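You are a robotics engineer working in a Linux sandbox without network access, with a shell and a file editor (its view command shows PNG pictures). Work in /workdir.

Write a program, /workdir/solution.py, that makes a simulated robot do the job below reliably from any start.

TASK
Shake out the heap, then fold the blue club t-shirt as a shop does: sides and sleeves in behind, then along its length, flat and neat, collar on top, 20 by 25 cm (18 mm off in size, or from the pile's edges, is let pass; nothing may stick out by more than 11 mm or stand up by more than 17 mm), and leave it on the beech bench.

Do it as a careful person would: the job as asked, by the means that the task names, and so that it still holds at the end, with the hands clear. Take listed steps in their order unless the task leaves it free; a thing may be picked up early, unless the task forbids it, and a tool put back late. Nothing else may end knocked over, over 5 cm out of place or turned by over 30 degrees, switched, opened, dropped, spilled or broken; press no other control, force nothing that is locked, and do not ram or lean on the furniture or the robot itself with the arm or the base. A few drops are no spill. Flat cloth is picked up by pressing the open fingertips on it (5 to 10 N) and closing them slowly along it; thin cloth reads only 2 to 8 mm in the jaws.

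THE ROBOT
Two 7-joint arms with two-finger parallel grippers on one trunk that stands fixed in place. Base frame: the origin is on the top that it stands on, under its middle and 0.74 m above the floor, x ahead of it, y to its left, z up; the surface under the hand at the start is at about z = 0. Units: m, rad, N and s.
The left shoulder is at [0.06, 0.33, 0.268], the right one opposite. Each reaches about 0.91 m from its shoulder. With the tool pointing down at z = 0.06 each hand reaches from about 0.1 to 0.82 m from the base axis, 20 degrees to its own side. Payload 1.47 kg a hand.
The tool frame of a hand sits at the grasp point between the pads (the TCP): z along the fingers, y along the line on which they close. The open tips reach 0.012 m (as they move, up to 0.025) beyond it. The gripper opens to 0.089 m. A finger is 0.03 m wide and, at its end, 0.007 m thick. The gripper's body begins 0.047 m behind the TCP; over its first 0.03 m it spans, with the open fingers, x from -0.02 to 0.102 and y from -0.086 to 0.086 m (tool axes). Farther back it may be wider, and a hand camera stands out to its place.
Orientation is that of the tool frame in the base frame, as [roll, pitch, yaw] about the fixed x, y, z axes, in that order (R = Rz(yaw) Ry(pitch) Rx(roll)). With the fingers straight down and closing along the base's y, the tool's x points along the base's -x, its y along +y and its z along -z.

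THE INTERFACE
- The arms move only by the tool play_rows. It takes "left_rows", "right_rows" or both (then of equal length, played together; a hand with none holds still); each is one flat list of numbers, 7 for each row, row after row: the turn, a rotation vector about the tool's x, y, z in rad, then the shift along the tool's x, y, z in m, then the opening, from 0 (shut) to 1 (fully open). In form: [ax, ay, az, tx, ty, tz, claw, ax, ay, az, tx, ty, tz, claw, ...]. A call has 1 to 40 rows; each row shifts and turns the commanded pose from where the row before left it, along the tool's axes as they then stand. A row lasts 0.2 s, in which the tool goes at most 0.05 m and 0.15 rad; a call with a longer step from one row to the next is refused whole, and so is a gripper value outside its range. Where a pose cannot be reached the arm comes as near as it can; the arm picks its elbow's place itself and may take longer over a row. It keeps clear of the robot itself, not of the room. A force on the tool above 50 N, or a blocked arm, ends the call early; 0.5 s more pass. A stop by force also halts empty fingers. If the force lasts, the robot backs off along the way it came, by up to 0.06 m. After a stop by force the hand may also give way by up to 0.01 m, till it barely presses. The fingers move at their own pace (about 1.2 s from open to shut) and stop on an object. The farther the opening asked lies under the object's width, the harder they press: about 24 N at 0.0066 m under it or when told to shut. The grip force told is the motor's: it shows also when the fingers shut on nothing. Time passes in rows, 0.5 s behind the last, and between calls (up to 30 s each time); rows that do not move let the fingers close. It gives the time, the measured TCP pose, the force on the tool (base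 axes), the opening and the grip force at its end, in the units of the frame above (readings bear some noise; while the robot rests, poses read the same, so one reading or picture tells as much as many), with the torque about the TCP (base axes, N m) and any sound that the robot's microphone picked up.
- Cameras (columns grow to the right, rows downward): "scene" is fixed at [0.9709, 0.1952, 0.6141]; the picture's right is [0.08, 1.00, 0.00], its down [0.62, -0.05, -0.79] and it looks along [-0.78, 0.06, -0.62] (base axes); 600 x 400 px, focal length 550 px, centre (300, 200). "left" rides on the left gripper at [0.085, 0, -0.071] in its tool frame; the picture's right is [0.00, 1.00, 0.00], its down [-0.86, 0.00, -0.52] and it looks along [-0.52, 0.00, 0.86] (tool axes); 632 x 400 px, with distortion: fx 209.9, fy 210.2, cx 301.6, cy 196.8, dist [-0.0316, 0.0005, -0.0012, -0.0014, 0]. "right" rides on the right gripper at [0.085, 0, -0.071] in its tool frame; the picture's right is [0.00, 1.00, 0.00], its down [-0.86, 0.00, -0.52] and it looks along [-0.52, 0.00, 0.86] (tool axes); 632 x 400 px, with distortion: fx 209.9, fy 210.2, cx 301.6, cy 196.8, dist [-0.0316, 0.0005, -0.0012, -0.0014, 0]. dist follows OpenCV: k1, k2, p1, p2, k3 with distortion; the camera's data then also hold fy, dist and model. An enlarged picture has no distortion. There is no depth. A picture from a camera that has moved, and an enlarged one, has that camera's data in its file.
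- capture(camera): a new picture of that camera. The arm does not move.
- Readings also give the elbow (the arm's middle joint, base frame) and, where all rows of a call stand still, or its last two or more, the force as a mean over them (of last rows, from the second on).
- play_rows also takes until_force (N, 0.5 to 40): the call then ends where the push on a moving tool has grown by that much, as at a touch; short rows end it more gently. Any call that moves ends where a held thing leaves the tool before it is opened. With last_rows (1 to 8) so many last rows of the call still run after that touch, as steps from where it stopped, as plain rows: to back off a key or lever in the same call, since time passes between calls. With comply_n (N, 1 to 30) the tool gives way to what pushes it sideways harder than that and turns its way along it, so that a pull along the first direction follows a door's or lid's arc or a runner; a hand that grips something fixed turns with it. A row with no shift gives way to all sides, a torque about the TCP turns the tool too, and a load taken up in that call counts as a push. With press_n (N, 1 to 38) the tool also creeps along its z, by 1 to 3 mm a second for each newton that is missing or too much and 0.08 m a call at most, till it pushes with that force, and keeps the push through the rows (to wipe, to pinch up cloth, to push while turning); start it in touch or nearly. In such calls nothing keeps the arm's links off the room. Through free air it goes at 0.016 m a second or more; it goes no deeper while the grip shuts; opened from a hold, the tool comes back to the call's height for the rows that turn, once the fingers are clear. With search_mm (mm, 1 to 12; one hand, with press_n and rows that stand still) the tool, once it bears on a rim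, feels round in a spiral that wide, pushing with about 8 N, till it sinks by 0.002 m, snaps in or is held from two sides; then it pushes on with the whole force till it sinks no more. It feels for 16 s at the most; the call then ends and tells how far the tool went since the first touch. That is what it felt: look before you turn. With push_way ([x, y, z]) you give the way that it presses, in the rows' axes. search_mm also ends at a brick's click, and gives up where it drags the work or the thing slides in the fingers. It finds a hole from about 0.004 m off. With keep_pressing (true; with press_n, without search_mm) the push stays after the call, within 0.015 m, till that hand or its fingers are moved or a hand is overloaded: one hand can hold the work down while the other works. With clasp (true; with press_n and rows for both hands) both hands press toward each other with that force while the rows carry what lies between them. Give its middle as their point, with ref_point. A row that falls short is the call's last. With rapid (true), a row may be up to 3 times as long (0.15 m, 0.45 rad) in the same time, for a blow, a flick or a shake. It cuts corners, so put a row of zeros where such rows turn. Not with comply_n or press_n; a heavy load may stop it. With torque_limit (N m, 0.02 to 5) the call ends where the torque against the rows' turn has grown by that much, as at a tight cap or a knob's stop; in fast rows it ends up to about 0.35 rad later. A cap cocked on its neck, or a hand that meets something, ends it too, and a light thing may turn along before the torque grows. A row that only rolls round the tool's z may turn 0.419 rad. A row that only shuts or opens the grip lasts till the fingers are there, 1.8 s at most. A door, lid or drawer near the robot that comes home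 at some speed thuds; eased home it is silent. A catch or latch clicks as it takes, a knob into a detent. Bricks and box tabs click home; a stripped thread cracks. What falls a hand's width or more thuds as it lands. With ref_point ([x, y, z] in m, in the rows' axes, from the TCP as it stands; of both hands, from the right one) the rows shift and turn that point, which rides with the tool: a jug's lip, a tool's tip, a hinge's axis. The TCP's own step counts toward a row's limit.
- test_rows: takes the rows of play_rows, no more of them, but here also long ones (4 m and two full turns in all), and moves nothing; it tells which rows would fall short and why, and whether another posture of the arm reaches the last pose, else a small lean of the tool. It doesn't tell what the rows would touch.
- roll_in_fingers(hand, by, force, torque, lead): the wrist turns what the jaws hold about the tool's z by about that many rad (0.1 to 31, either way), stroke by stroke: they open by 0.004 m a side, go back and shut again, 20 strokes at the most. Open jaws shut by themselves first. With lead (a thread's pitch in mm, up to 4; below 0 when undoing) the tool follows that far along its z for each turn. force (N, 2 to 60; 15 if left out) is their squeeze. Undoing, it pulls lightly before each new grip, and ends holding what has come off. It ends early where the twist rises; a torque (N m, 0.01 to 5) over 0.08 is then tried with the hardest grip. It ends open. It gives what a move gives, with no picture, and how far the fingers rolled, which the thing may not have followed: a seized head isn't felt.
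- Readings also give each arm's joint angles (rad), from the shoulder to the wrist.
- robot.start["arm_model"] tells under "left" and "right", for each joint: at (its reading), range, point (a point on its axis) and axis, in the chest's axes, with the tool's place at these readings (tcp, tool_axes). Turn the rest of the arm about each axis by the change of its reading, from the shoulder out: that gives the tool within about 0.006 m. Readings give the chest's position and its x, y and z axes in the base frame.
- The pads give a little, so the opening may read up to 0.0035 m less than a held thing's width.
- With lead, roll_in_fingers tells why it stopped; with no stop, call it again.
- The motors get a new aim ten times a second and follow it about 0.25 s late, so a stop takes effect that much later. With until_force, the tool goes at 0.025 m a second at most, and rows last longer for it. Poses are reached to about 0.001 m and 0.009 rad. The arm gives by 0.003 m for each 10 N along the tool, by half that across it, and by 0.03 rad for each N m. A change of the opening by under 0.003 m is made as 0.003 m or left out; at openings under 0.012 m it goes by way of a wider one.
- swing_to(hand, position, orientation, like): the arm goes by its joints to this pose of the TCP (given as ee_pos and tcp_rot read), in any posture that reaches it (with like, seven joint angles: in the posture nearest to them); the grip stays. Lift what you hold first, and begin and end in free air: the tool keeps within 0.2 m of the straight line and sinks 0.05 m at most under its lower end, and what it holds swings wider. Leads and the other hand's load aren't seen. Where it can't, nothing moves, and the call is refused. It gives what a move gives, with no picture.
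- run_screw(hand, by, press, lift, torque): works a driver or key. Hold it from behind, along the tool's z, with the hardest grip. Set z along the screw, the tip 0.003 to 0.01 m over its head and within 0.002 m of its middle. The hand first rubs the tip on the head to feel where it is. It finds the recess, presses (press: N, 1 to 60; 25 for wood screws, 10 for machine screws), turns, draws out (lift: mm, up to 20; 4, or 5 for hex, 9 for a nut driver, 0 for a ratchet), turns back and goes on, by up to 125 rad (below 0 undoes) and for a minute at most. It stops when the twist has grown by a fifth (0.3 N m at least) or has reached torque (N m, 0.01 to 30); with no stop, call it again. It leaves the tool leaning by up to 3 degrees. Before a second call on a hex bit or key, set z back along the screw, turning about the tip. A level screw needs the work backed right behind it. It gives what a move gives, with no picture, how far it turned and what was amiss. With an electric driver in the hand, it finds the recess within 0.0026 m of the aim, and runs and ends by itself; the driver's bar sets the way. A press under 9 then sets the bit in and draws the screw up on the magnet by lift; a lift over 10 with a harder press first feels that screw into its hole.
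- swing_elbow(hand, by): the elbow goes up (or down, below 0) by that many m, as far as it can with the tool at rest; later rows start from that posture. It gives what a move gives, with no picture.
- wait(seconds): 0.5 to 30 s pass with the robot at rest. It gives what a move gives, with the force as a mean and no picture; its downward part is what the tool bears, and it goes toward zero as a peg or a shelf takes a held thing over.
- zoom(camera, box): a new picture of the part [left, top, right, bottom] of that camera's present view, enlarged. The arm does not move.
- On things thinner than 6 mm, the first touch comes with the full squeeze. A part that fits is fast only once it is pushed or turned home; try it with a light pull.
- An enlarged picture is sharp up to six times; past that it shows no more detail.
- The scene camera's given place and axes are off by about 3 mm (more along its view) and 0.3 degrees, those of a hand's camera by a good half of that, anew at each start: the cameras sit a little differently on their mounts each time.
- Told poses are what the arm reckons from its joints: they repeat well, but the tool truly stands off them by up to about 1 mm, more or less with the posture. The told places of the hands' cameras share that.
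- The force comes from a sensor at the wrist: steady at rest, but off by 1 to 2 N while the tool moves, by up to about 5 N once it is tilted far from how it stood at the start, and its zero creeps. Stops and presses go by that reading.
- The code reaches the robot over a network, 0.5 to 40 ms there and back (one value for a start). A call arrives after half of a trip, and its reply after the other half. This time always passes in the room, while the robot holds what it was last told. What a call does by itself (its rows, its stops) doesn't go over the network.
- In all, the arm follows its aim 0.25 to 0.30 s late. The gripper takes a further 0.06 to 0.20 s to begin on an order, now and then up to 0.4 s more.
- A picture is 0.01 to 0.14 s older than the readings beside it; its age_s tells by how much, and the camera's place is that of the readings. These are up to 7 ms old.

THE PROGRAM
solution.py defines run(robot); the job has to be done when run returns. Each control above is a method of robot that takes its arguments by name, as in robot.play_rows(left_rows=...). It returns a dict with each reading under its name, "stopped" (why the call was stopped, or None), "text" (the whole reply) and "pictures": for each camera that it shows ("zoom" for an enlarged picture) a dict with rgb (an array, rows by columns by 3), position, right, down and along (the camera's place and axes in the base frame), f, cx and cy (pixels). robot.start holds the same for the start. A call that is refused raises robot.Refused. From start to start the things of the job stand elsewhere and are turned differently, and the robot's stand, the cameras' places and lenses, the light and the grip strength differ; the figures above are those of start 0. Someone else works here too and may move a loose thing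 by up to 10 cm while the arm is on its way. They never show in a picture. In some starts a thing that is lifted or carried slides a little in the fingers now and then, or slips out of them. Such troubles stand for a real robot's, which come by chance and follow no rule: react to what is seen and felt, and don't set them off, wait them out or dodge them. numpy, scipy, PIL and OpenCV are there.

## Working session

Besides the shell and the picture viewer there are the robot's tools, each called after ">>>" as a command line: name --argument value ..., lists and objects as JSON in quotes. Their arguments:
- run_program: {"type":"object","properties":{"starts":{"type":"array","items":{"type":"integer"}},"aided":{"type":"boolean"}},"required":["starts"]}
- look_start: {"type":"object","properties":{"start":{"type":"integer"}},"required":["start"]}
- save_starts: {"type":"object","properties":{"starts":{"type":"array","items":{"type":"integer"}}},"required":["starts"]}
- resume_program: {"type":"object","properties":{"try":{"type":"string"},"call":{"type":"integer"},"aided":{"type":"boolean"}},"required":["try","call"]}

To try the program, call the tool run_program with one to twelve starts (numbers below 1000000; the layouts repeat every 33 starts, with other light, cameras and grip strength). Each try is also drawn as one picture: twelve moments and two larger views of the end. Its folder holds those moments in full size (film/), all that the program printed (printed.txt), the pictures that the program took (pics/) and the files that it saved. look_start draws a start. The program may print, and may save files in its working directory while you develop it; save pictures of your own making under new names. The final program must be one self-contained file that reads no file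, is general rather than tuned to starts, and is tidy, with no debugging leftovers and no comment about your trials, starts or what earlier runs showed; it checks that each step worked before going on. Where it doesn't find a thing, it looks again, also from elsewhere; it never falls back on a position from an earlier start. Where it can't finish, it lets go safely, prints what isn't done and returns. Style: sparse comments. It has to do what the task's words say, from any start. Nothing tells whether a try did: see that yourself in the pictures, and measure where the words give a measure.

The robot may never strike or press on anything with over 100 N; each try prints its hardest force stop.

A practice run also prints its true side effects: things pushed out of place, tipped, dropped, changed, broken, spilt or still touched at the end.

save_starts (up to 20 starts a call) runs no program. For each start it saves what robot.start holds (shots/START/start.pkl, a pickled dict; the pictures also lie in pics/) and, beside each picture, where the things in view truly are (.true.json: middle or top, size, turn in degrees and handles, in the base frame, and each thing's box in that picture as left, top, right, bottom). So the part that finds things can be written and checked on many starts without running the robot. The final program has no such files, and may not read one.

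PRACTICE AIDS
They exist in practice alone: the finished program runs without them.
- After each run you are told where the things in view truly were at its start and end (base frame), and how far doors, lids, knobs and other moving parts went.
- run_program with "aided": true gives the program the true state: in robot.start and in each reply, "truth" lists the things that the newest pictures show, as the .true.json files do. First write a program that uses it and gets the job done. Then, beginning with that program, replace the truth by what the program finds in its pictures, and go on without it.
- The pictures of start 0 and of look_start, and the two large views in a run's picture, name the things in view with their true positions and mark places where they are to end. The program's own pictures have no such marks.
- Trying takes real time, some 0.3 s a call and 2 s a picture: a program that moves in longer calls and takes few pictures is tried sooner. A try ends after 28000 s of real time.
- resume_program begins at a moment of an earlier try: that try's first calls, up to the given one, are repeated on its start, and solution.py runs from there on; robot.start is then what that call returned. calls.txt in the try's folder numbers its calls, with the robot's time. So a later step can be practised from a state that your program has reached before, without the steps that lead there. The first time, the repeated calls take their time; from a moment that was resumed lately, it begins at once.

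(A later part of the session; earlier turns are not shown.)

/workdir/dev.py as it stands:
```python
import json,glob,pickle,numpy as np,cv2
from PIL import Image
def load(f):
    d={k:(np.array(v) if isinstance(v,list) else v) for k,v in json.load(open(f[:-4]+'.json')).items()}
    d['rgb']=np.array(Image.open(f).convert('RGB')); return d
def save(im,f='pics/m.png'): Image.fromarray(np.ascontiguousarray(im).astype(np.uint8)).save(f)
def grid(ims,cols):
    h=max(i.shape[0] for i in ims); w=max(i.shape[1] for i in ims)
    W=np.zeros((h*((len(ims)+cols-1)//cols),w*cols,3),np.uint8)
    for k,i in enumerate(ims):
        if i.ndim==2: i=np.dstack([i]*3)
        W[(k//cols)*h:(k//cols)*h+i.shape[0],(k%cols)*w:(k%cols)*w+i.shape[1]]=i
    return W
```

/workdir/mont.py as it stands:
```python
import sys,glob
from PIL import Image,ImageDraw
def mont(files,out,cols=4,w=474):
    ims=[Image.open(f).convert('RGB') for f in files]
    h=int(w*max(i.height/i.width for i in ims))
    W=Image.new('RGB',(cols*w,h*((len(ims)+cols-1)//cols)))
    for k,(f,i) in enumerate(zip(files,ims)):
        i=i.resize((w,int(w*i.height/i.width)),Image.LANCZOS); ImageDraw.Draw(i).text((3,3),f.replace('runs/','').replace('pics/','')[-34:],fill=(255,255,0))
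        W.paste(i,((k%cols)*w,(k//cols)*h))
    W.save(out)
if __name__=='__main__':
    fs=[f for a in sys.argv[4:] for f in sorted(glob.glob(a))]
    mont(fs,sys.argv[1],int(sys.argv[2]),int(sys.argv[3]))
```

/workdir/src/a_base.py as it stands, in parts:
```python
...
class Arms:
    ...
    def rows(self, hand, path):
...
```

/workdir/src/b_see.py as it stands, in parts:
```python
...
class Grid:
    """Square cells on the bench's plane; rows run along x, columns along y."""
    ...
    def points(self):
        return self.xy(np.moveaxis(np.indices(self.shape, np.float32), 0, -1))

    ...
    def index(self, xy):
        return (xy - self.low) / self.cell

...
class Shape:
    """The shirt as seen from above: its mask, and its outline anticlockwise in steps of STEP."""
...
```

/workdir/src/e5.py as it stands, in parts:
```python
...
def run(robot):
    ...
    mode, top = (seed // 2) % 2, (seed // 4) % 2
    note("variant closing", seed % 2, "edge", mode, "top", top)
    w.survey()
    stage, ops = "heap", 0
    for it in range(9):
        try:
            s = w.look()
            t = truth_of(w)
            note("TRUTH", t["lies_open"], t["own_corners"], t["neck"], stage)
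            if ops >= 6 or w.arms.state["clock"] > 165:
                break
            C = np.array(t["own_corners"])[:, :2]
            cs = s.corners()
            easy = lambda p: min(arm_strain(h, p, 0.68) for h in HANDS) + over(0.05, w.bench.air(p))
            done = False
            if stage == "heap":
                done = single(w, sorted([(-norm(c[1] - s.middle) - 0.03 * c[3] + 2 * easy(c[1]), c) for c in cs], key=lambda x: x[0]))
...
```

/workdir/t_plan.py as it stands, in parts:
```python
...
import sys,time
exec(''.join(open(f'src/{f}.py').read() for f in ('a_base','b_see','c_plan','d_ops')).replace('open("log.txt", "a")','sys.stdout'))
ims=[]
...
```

```bash
cd /workdir; cat > t_looks.py <<'EOF'
from dev import *
import sys,time,os
exec(''.join(open(f'src/{f}.py').read() for f in ('a_base','b_see')).replace('open("log.txt", "a")','sys.stdout'))
def shirt(T):
    T=T["things"] if isinstance(T,dict) else T
    return ([t for t in T if "t-shirt" in t["name"]] or [None])[0]
def view(f,px=250,span=0.7):
    c=f[:-4]+'_shape.npz'
    whole,tiles,T=pickle.load(open(f,'rb'))[:3]
    s=Shape(whole,tiles)
    mid=(s.outline.min(0)+s.outline.max(0))/2
    g=Grid(mid-span/2,mid+span/2,span/px)
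    i=s.grid.index(g.points()).astype(np.float32)
    k=span/px/s.grid.cell
    im=cv2.remap(cv2.GaussianBlur(s.rgb,(0,0),k/3),i[...,1],i[...,0],cv2.INTER_LINEAR,borderValue=(90,90,90))
    im=np.ascontiguousarray(np.clip((im/255)**0.7*255,0,255).astype(np.uint8)[::-1,::-1])
    P=lambda p: tuple(int(x) for x in (np.array(g.shape)-1-g.index(np.array(p[:2])))[::-1])
    t=shirt(T) if T else None
    if t:
        for p,c in zip(t['own_corners']+[t['neck']],[(255,0,0),(255,0,0),(0,255,0),(0,255,0),(255,255,0)]): cv2.circle(im,P(p),3,c,1)
    cv2.putText(im,f.split('/')[1].replace('start','')+' '+f[-6:-4]+(' %.2f'%t['lies_open'] if t else '')+' %.3f'%s.area,(2,11),0,.4,(255,255,255),1)
    return im
if __name__=='__main__':
    px=int(sys.argv[1]); rows=[]
    for d in sys.argv[2:]:
        rows.append([view(f,px) for f in sorted(glob.glob(d+'/look*.pkl'))])
    n=min(max(map(len,rows)),8)
    save(grid([r[i] if i<len(r) else r[0]*0 for r in rows for i in range(max(map(len,rows)))],max(map(len,rows))))
EOF
python3 t_looks.py 230 runs/008_start{0,9,12,13,1,4}; cp pics/m.png pics/m1.png;  python3 t_looks.py 230 runs/008_start{5,7,8,2,3,6}
```

```text
(no output)
```

View /workdir/pics/m1.png

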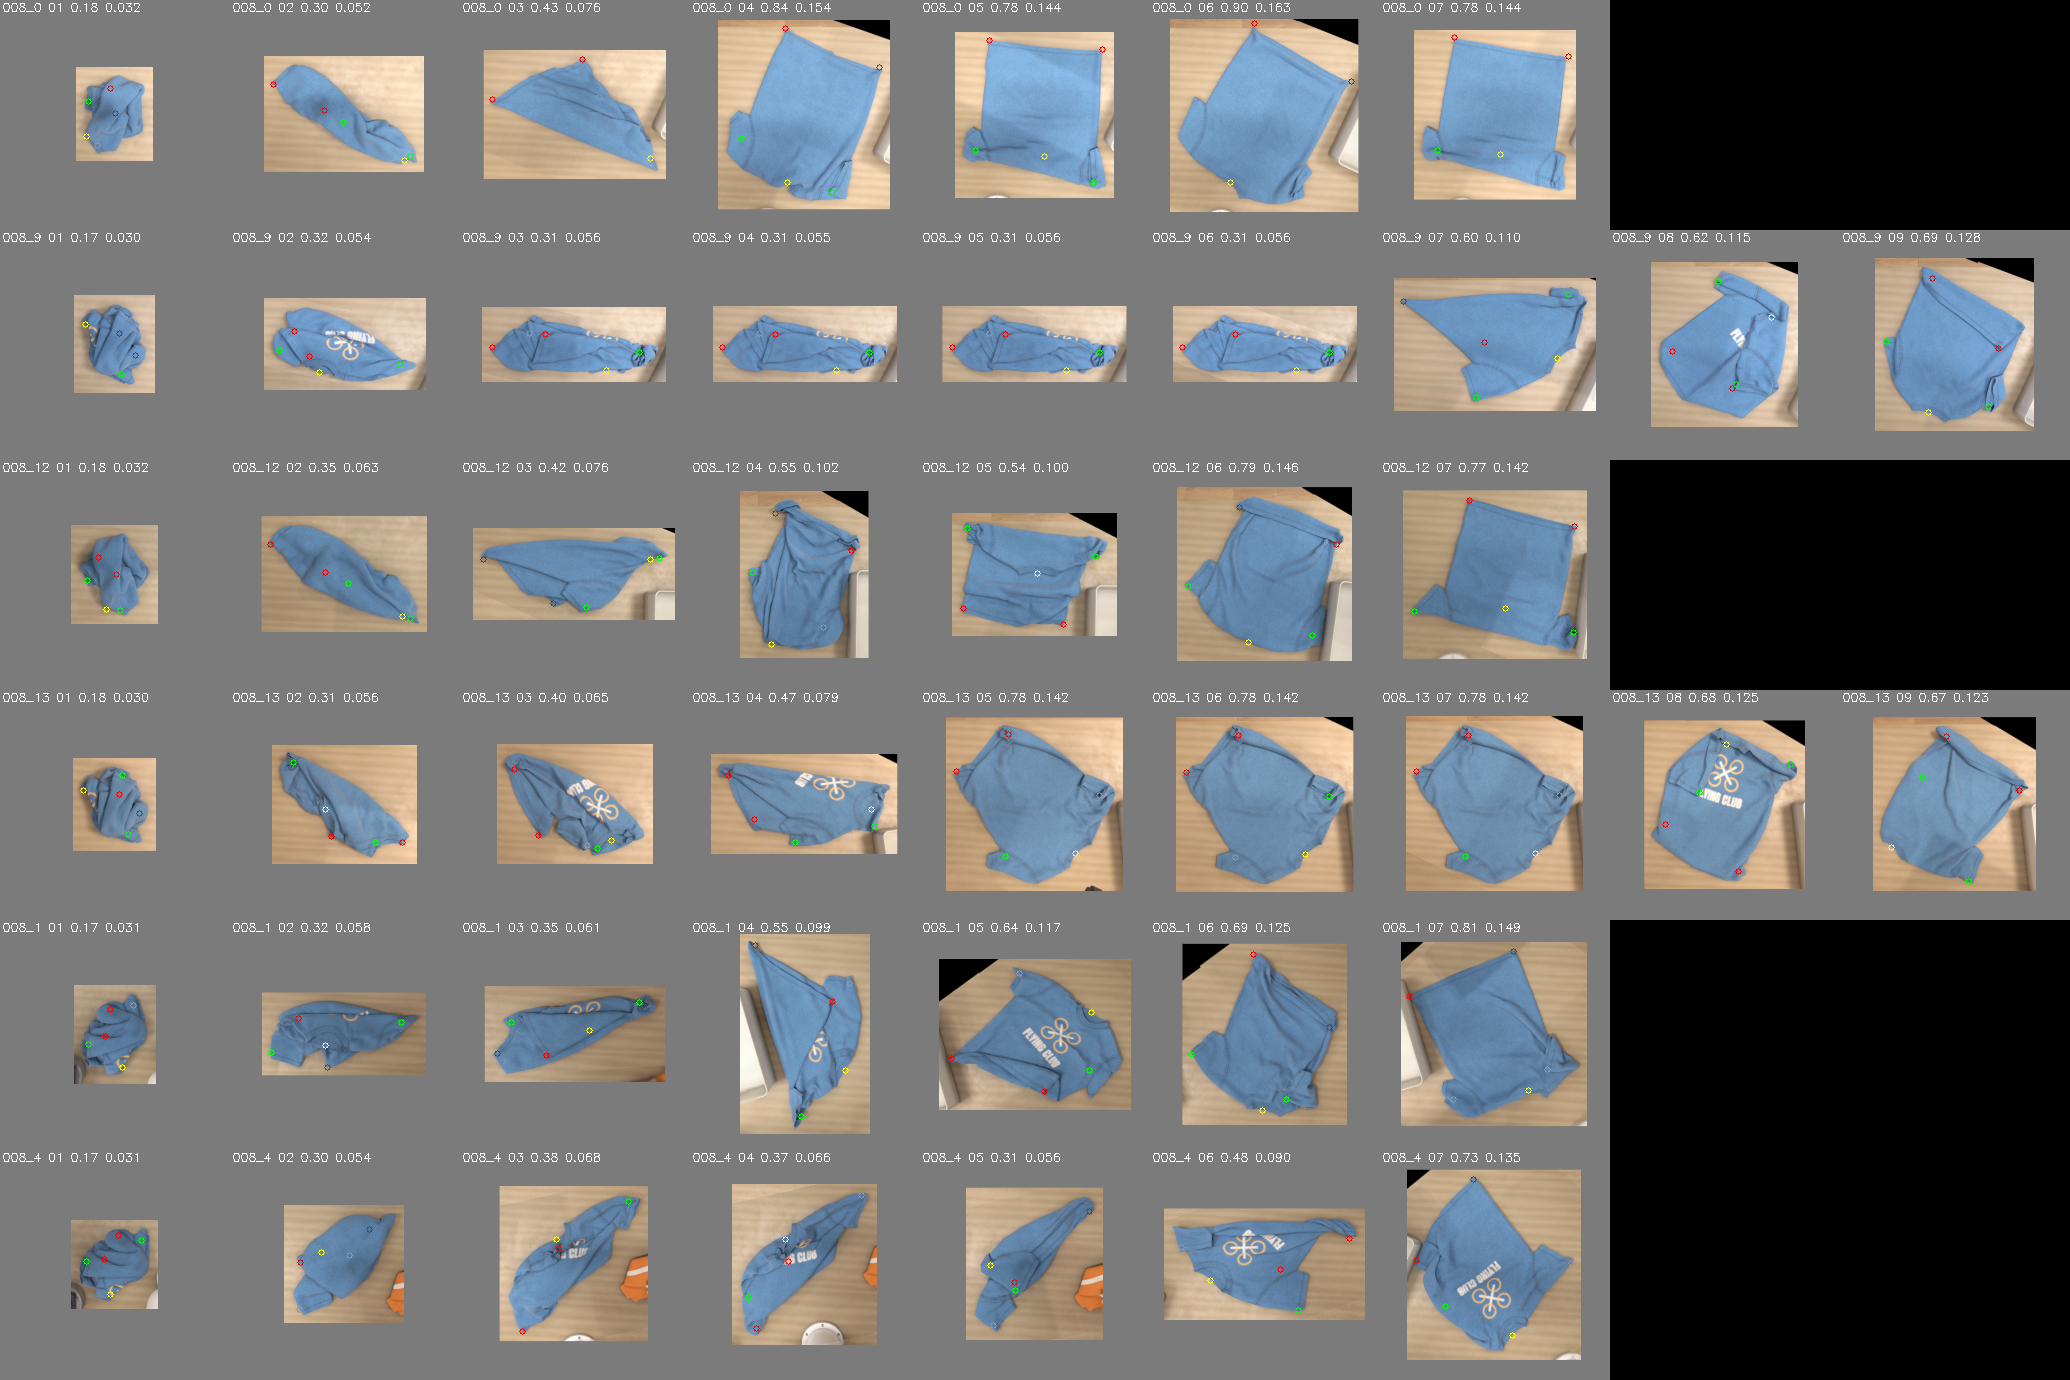

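View /workdir/pics/m.png

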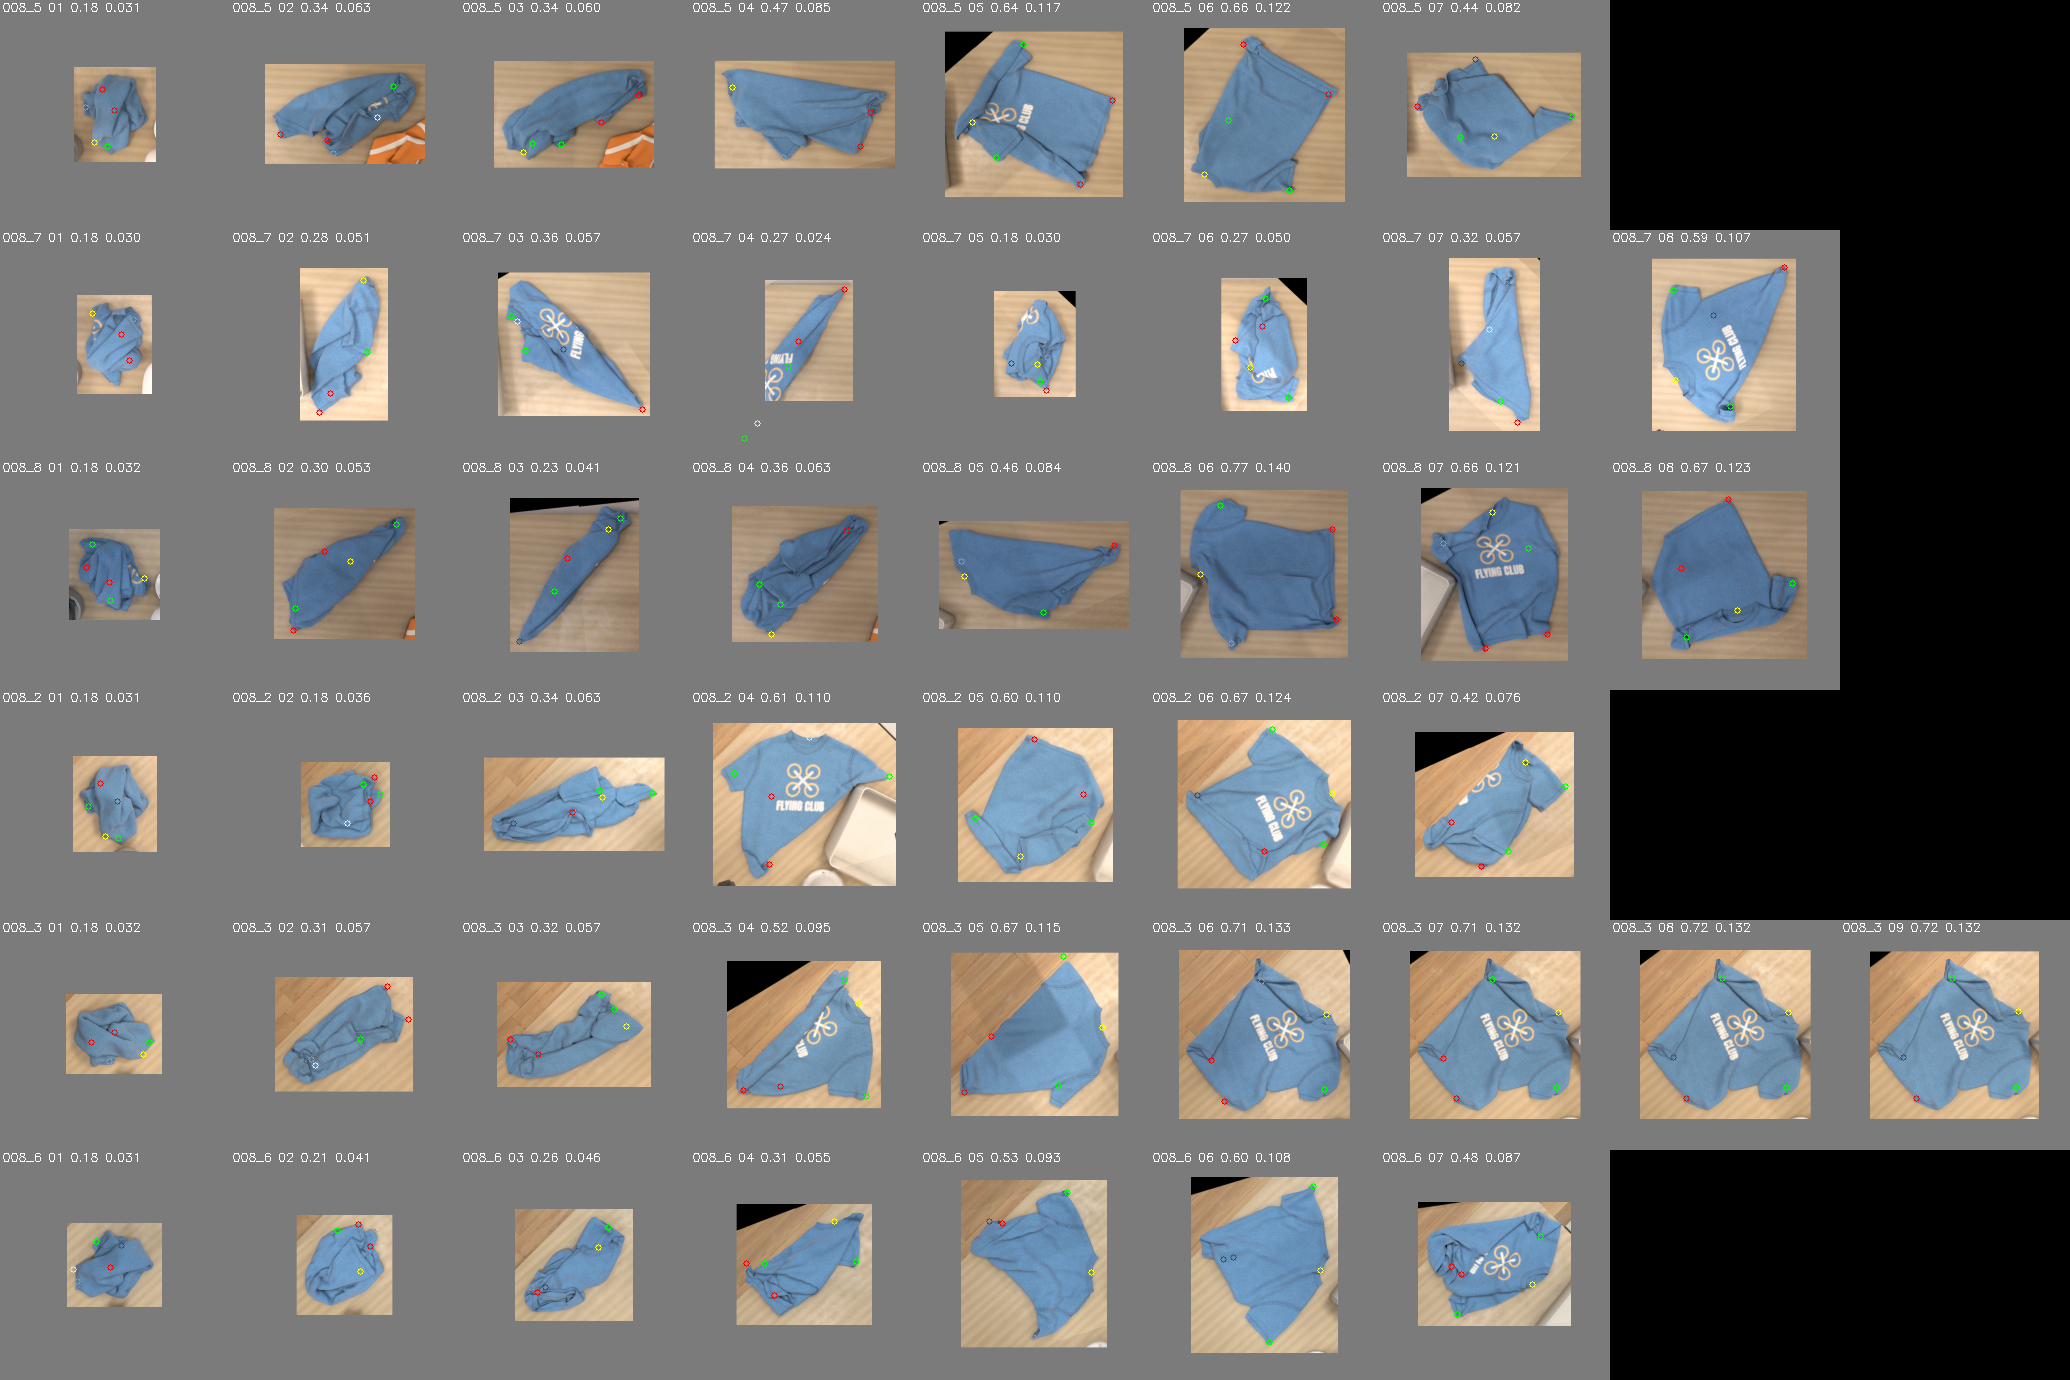

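```bash
cd /workdir; python3 - <<'EOF'
from t_looks import *
save(grid([view(f'runs/008_start{a}/look{b:02d}.pkl',660,0.66) for a,b in ((0,4),(0,6),(0,7),(2,4),(8,6),(12,7))],3))
EOF
```

```text
(no output)
```

View /workdir/pics/m.png

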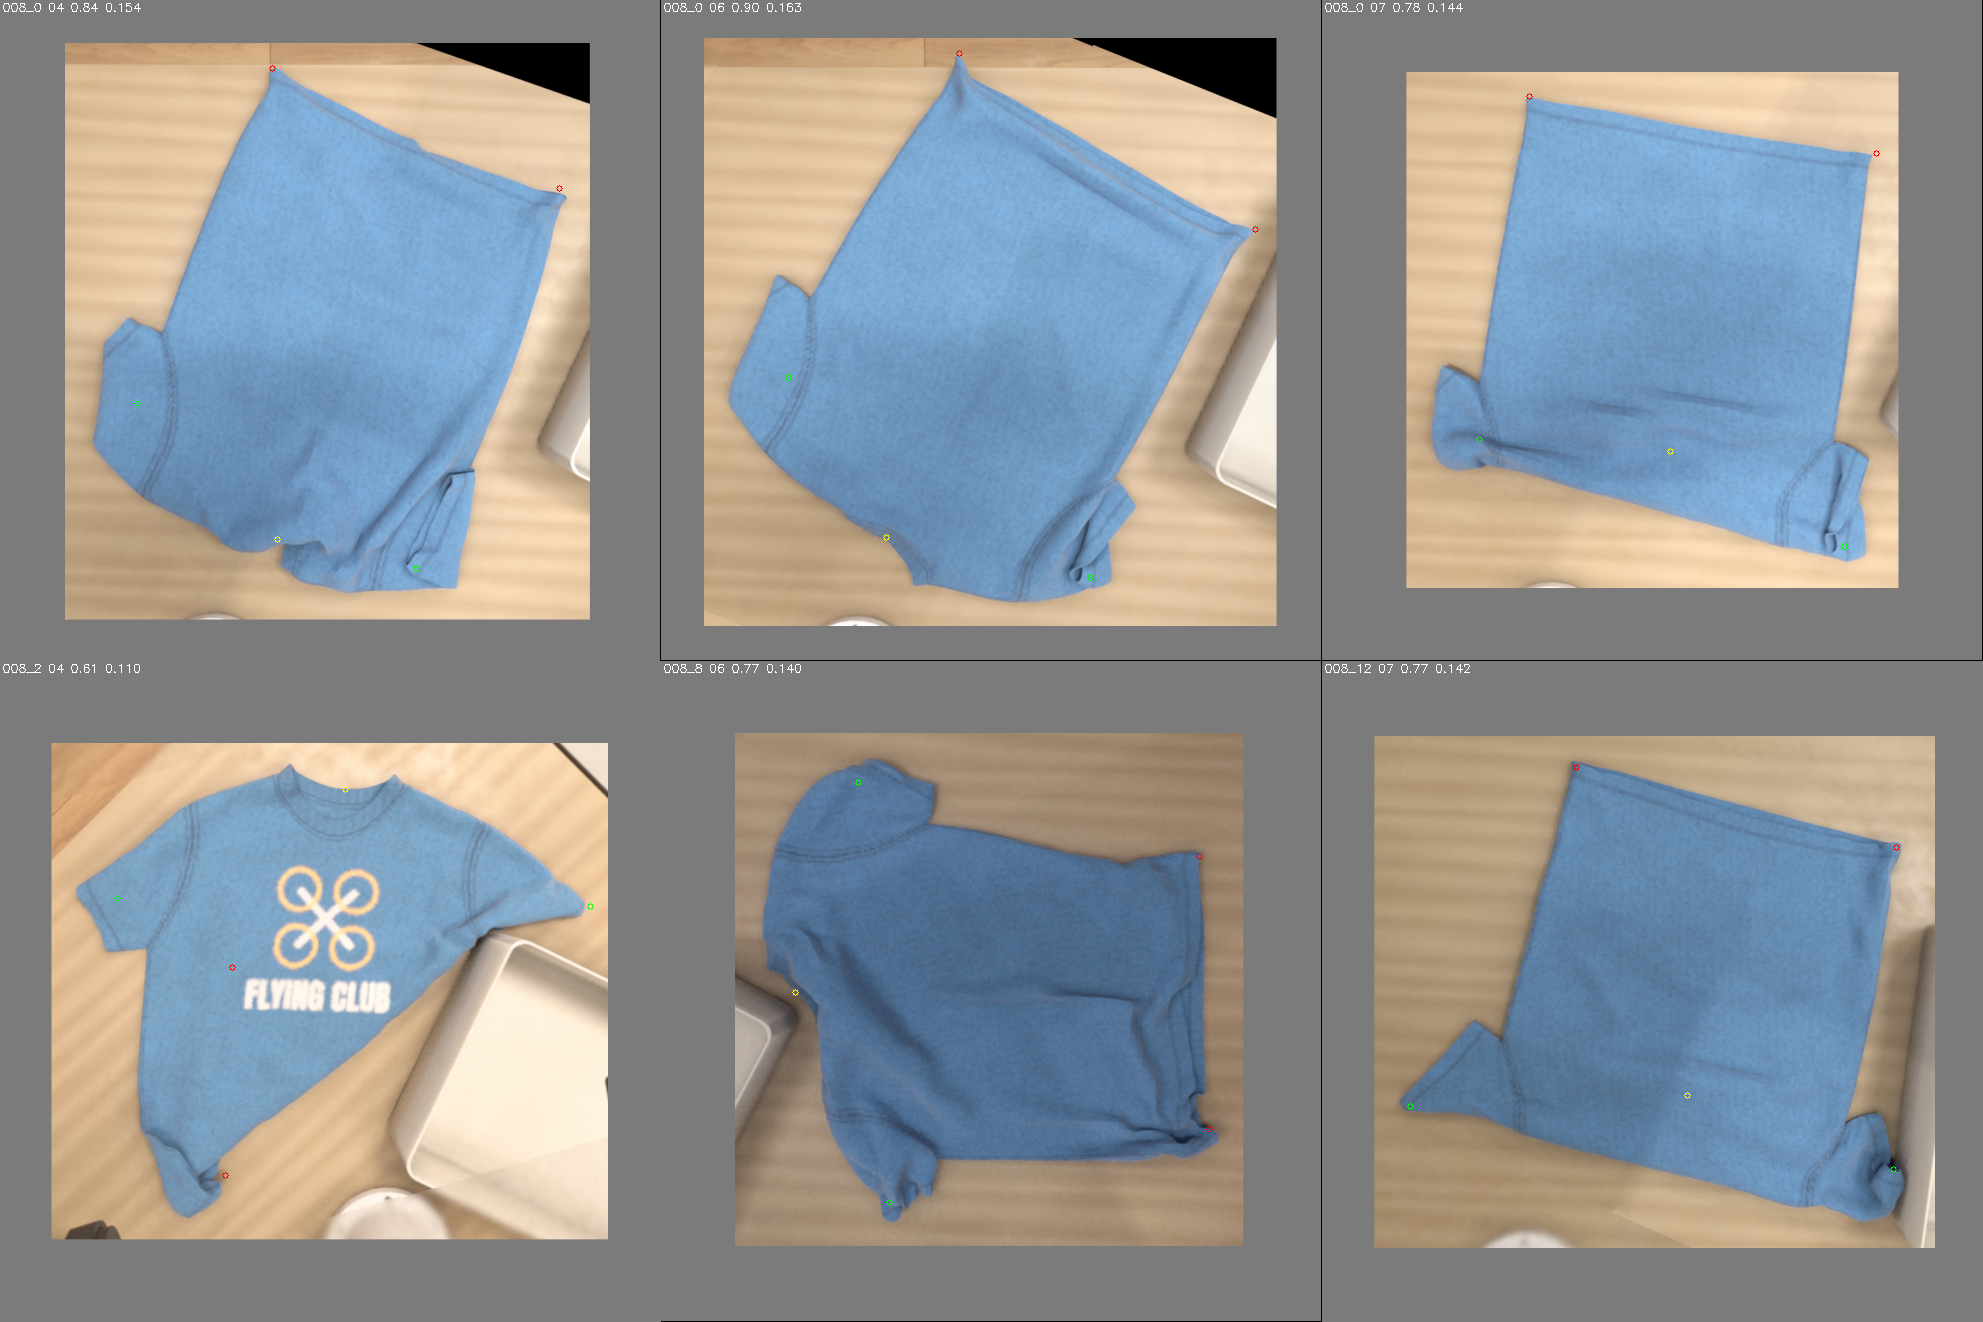

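```bash
cd /workdir; awk '/LOOK 3/{f=1} /LOOK 5/{f=0} f' runs/008_start0/log.txt | cut -c1-175; for s in 9 13 7 8 3; do echo == $s; grep -B1 TROUBLE runs/008_start$s/log.txt | head -2 | cut -c1-420; done; grep -B1 "blocked" runs/008_start13/log.txt | head -3 | cut -c1-500
```

```text
[1046] LOOK 3 59.6 left area 0.076
[1046] TRUTH 0.43 [[0.373, 0.494, 0.002], [0.495, 0.22, 0.006], [0.174, 0.011, 0.01], [0.38, 0.169, 0.001]] [0.195, 0.013, 0.002] curtain
[1046] hem cost 0.0
[1046]    curtain cost 0.043
[1046]   spread 0.043 [0.58, 0.09] [-0.866, 0.5] -1 -0.899
[1046]    curtain cost 0.049
[1046]   spread 0.006 [0.58, 0.135] [-0.924, 0.383] -1 -0.768
[1055]    play 64.7 15 {'rapid': True} l [0.373, 0.473, 0.091] 0.045 [-0.2, 0.1, -0.2] [0.4, -0.4, -0.9, 2.6, -0.4, 0.8, -1.6] r [0.471, 0.222, 0.09] 0.044 [-0.1, 0.1, 0.2] [0
[1083]    play 66.6 3 {} l [0.376, 0.472, 0.008] 0.045 [0.0, -0.3, -0.1] [0.7, 0.1, -1.1, 2.7, 0.1, 0.4, -2.0] r [0.474, 0.223, 0.006] 0.044 [0.2, 0.1, 0.2] [0.7, 1.1, 0.4, 1.
[1161]    play 69.3 11 {'press_n': 7} l [0.379, 0.464, 0.002] 0.006 [-2.0, 2.6, 9.5] [0.7, 0.1, -1.0, 2.7, 0.2, 0.4, -2.0] r [0.467, 0.227, 0.002] 0.003 [2.4, -0.3, 6.5] [0.7,
[1248]    play 72.3 7 {'rapid': True} l [0.434, 0.337, 0.496] 0.005 [0.0, -0.2, -0.7] [0.8, -0.2, -0.7, 1.3, -0.1, 2.0, -2.1] r [0.33, 0.093, 0.494] 0.003 [0.3, 0.3, -0.1] [0.
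[1288]    play 74.2 9 {'until_force': 2.5} l [0.442, 0.356, 0.497] 0.005 [-0.8, -1.9, -0.6] [0.8, -0.1, -0.7, 1.3, -0.1, 2.0, -2.2] r [0.32, 0.073, 0.494] 0.003 [0.9, 1.7, -0.
[1288]   taut 0.3 0.267 0.308 [-0.8, -1.9, -0.6] [0.9, 1.7, -0.1]
[1349]    play 76.8 9 {'rapid': True} l [0.438, 0.354, 0.499] 0.005 [-0.5, -1.0, -0.6] [0.7, -0.1, -0.7, 1.3, -0.1, 2.0, -2.2] r [0.325, 0.08, 0.5] 0.003 [0.5, 1.1, -0.2] [0.6
[1470]    play 81.6 17 {'rapid': True} l [0.638, 0.272, 0.02] 0.005 [-0.6, -0.9, -0.6] [0.6, 0.7, -0.6, 1.7, 0.5, 0.9, -2.5] r [0.523, -0.002, 0.017] 0.003 [0.8, 0.9, 0.2] [0.
[1498]    play 83.3 6 {} l [0.637, 0.273, 0.109] 0.044 [-0.3, -0.3, -0.2] [0.7, 0.6, -0.7, 1.7, 0.4, 1.0, -2.4] r [0.522, -0.002, 0.108] 0.045 [-0.6, 0.0, 0.6] [0.3, 0.4, 0.3,
[1505]    play 87.2 13 {'rapid': True} l [0.355, 0.225, 0.46] 0.089 [-0.1, -0.1, -0.1] [0.8, -0.7, -0.2, 1.9, -0.2, 1.6, 0.2] r [0.41, -0.419, 0.33] 0.089 [0.4, 0.2, 0.1] [-0.
[1515] LOOK 4 87.2 left area 0.154
[1515] TRUTH 0.84 [[0.668, 0.274, 0.005], [0.548, -0.013, 0.002], [0.168, 0.13, 0.015], [0.333, 0.409, 0.001]] [0.197, 0.269, 0.007] hem
[1515] top cost 0.0
[1515]    curtain cost 0.063
[1515]   spread 0.017 [0.22, 0.21] [0.966, -0.259] 1 0.283
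[1524]    play 92.5 14 {'rapid': True} l [0.329, 0.386, 0.089] 0.044 [-0.1, 0.0, -0.1] [0.1, -0.5, -0.4, 2.9, -0.3, 0.8, 1.4] r [0.185, 0.147, 0.091] 0.044 [0.4, 0.1, 0.2] [0.
[1546]    play 94.4 3 {} l [0.329, 0.387, 0.008] 0.044 [0.1, 0.0, -0.2] [0.2, -0.2, -0.4, 2.9, -0.2, 0.4, 1.4] r [0.182, 0.145, 0.008] 0.044 [0.0, 0.0, 0.3] [0.7, 0.5, 0.6, 2.
[1630]    play 97.2 11 {'press_n': 7} l [0.33, 0.378, 0.002] 0.006 [0.2, 0.1, 7.3] [0.2, -0.2, -0.4, 2.9, -0.2, 0.4, 1.4] r [0.19, 0.154, 0.003] 0.005 [0.1, -2.1, 7.1] [0.7, 0
[1714]    play 99.1 7 {'rapid': True} l [0.461, 0.292, 0.485] 0.004 [0.0, -0.1, -0.3] [0.2, -0.1, -0.1, 1.3, -0.0, 1.9, 1.8] r [0.386, 0.019, 0.486] 0.005 [0.5, -0.3, -0.2] [0
[1776]    play 101.2 24 {'until_force': 2.5} l [0.469, 0.321, 0.487] 0.004 [-0.5, -2.1, -0.6] [0.2, -0.0, -0.2, 1.2, 0.0, 2.0, 1.7] r [0.379, -0.01, 0.487] 0.005 [1.2, 1.6, 0.
[1776]   taut 0.47 0.282 0.344 [-0.5, -2.1, -0.6] [1.2, 1.6, 0.7]
[1852]    play 103.8 9 {'rapid': True} l [0.465, 0.316, 0.49] 0.004 [-0.2, -1.2, 0.4] [0.2, -0.0, -0.1, 1.2, -0.0, 1.9, 1.8] r [0.381, -0.005, 0.49] 0.005 [0.2, 0.7, 0.2] [0.3
[1940]    play 108.5 17 {'rapid': True} l [0.263, 0.369, 0.018] 0.004 [-0.1, -0.7, -0.2] [0.1, -0.2, -0.3, 2.9, -0.1, 0.8, 1.6] r [0.178, 0.05, 0.017] 0.005 [0.6, 0.8, 0.5] [0
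[1963]    play 110.2 6 {} l [0.263, 0.369, 0.107] 0.044 [0.0, 0.0, -0.5] [0.1, -0.5, -0.3, 2.8, -0.1, 1.2, 1.6] r [0.177, 0.05, 0.107] 0.044 [0.3, 0.6, 0.5] [0.5, -0.1, 0.8, 2
[1970]    play 114.1 13 {'rapid': True} l [0.397, 0.17, 0.46] 0.089 [0.0, 0.0, -0.2] [0.8, -0.5, -0.2, 1.8, -0.1, 1.6, 0.1] r [0.409, -0.418, 0.331] 0.089 [0.2, 0.1, 0.6] [-0.
== 9
[915]    play 53.6 3 {} l [0.407, 0.428, 0.038] 0.044 [-2.0, -0.4, -2.8] [-0.2, -0.0, -0.1, 2.6, -0.0, 0.6, 1.2] r [0.41, -0.036, 0.043] 0.045 [-0.9, -0.1, 3.0] [0.6, 0.2, 0.1, 2.3, -0.0, 0.7, -1.4] stopped in row 3 (right hand): the force on the tool passed its limit at 50 N (the readings are from after the stop); the commanded pose is now the measured one
[915] TROUBLE stopped in row 3 (right hand): the force on the tool passed its limit at 50 N (the readings are from after the stop); the commanded pose is now the measured one
== 13
[1896]    play 95.2 16 {'rapid': True} l [0.625, 0.247, 0.024] 0.005 [-0.3, -1.3, -0.8] [-0.2, 0.6, 0.4, 1.8, -0.3, 0.8, 1.8] r [0.45, -0.048, 0.028] 0.003 [0.4, 0.7, -0.3] [0.3, 0.3, 0.3, 2.2, -0.2, 0.6, 1.3] stopped in row 16 (right hand): the force on the tool passed its limit at 50 N (the readings are from after the stop); the commanded pose is now the measured one
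[1896] TROUBLE stopped in row 16 (right hand): the force on the tool passed its limit at 50 N (the readings are from after the stop); the commanded pose is now the measured one
== 7
[1254]    play 70.1 11 {'rapid': True} l [0.351, 0.06, 0.34] 0.005 [1.2, 0.3, -0.8] [0.3, -0.3, 0.4, 1.9, 0.1, 1.5, 0.4] r [0.785, -0.21, 0.343] 0.004 [-4.0, 1.2, -1.2] [-0.1, 0.5, 0.4, 1.1, -0.3, 1.0, -2.4] stopped in row 2 (right hand): the force on the tool passed its limit at 51 N (the readings are from after the stop); the commanded pose is now the measured one
[1254] TROUBLE stopped in row 2 (right hand): the force on the tool passed its limit at 51 N (the readings are from after the stop); the commanded pose is now the measured one
== 8
[917]    play 50.1 12 {'rapid': True} l [0.357, 0.008, 0.364] 0.003 [2.4, 0.3, -0.9] [0.4, -0.1, 0.4, 1.7, 0.0, 1.6, 0.6] r [0.745, -0.293, 0.364] 0.005 [-1.7, 1.4, -1.5] [0.2, 0.4, -0.3, 1.1, 0.1, 1.2, 0.4] stopped in row 3 (right hand): the force on the tool passed its limit at 50 N (the readings are from after the stop); the commanded pose is now the measured one
[917] TROUBLE stopped in row 3 (right hand): the force on the tool passed its limit at 50 N (the readings are from after the stop); the commanded pose is now the measured one
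== 3
[2408]    play 135.9 3 {} l [0.594, -0.085, 0.031] 0.044 [0.8, 0.3, 0.9] [0.6, 0.9, 0.1, 1.2, -0.0, 1.1, -2.1] r [0.358, -0.317, 0.05] 0.048 [-0.3, 1.2, 5.4] [0.1, -0.3, -0.0, 2.9, -0.0, 0.6, 1.0] stopped in row 3 (right hand): the force on the tool passed its limit at 50 N (the readings are from after the stop); the commanded pose is now the measured one
[2408] TROUBLE stopped in row 3 (right hand): the force on the tool passed its limit at 50 N (the readings are from after the stop); the commanded pose is now the measured one
[1937]   spread 0.031 [0.565, 0.03] [-0.866, 0.5] -1 -1.523
[1944]    play 104.7 10 {'rapid': True} l [0.258, 0.07, 0.184] 0.044 [0.0, -0.1, 0.6] [-0.2, -0.8, 0.9, 2.5, 0.7, 1.3, 1.1] r [0.451, -0.098, 0.168] 0.045 [-0.2, -0.7, -2.7] [0.4, 0.0, 0.1, 2.1, -0.0, 1.0, -1.1] stopped in row 10 (left hand): the arm was blocked (upper arm on something outside); the commanded pose is now the measured one
[1944] TROUBLE stopped in row 10 (left hand): the arm was blocked (upper arm on something outside); the commanded pose is now the measured one
```

```bash
cd /workdir
python3 - <<'EOF'
from dev import *
for s in (2,3,6,9,12,13,0):
    seen=[]
    for f in sorted(glob.glob(f'runs/008_start{s}/look*.pkl')):
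        T=pickle.load(open(f,'rb'))[2]; T=T['things'] if isinstance(T,dict) else T
        for t in T:
            if 'tub' in t['name']: seen.append((f[-6:-4],t['centre'][:2],t.get('yaw'))); last=t
    print(s,seen)
print(last)
import os
for s in range(33):
    for f in glob.glob(f'shots/{s}/pics/*.true.json'):
        for t in json.load(open(f))['things']:
            if 'tub' in t['name'] and s in (2,3,6,10,19,23,25,26,32): print(s,t['centre'],t['yaw'])
EOF
python3 mont.py pics/m.png 2 900 runs/008_start2/film/*12* runs/008_start3/film/*08* 2>&1 | tail -1; ls runs/008_start2/film
```

```text
2 [('02', [0.218, -0.512], 64.0), ('03', [0.218, -0.512], 64.0)]
3 [('05', [0.314, -0.495], 40.0), ('06', [0.314, -0.495], 40.0)]
6 []
9 [('01', [0.331, -0.162], -26.0), ('02', [0.331, -0.162], -26.0), ('03', [0.331, -0.162], -26.0), ('04', [0.33, -0.164], -26.0), ('05', [0.33, -0.164], -26.0), ('06', [0.329, -0.165], -26.0), ('07', [0.321, -0.182], -26.0), ('08', [0.321, -0.182], -26.0), ('09', [0.321, -0.182], -26.0)]
12 [('01', [0.324, -0.165], -1.0), ('02', [0.324, -0.165], -1.0), ('03', [0.324, -0.165], -1.0), ('04', [0.324, -0.165], -1.0), ('05', [0.324, -0.165], -1.0), ('06', [0.269, -0.165], -8.0), ('07', [0.269, -0.165], -8.0)]
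13 [('01', [0.297, -0.211], 8.0), ('02', [0.297, -0.211], 8.0), ('03', [0.297, -0.211], 8.0), ('04', [0.297, -0.211], 8.0), ('05', [0.29, -0.222], 6.0), ('06', [0.29, -0.222], 6.0), ('07', [0.29, -0.222], 6.0), ('08', [0.29, -0.223], 6.0), ('09', [0.29, -0.223], 6.0)]
0 [('01', [0.375, -0.159], -25.0), ('02', [0.375, -0.159], -25.0), ('03', [0.375, -0.159], -25.0), ('04', [0.375, -0.159], -25.0), ('05', [0.375, -0.159], -25.0), ('06', [0.371, -0.164], -25.0), ('07', [0.371, -0.164], -25.0)]
{'name': 'shirt tub', 'centre': [0.371, -0.164, 0.043], 'size': [0.3, 0.23, 0.085], 'yaw': -25.0, 'tilt': 0, 'foot_top_z': [0.0, 0.085]}
19 [0.358, -0.465, 0.043] 63.0
19 [0.358, -0.465, 0.043] 63.0
19 [0.358, -0.465, 0.043] 63.0
00_0s.png
01_12s.png
02_32s.png
03_46s.png
04_59s.png
05_71s.png
06_82s.png
07_96s.png
08_109s.png
09_119s.png
10_144s.png
11_154s.png
```

View /workdir/runs/008_start3/film.png

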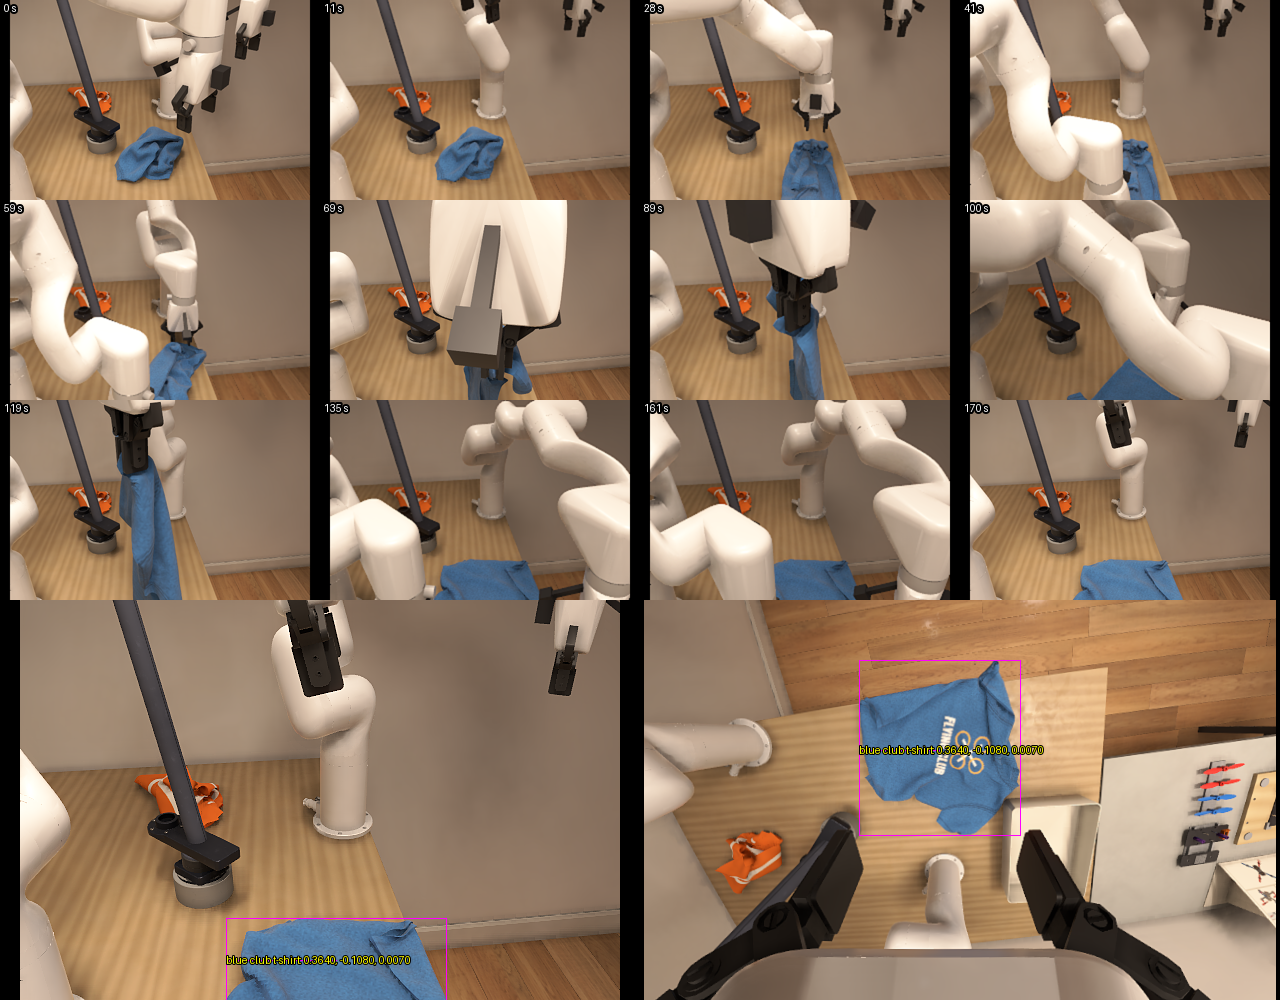

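```bash
cd /workdir; python3 - <<'EOF'
from t_looks import *
save(grid([view(f'runs/008_start{a}/look{b:02d}.pkl',620,0.62) for a,b in ((4,7),(6,6),(2,6),(3,4),(1,5),(9,7))],3))
EOF
```

```text
(no output)
```

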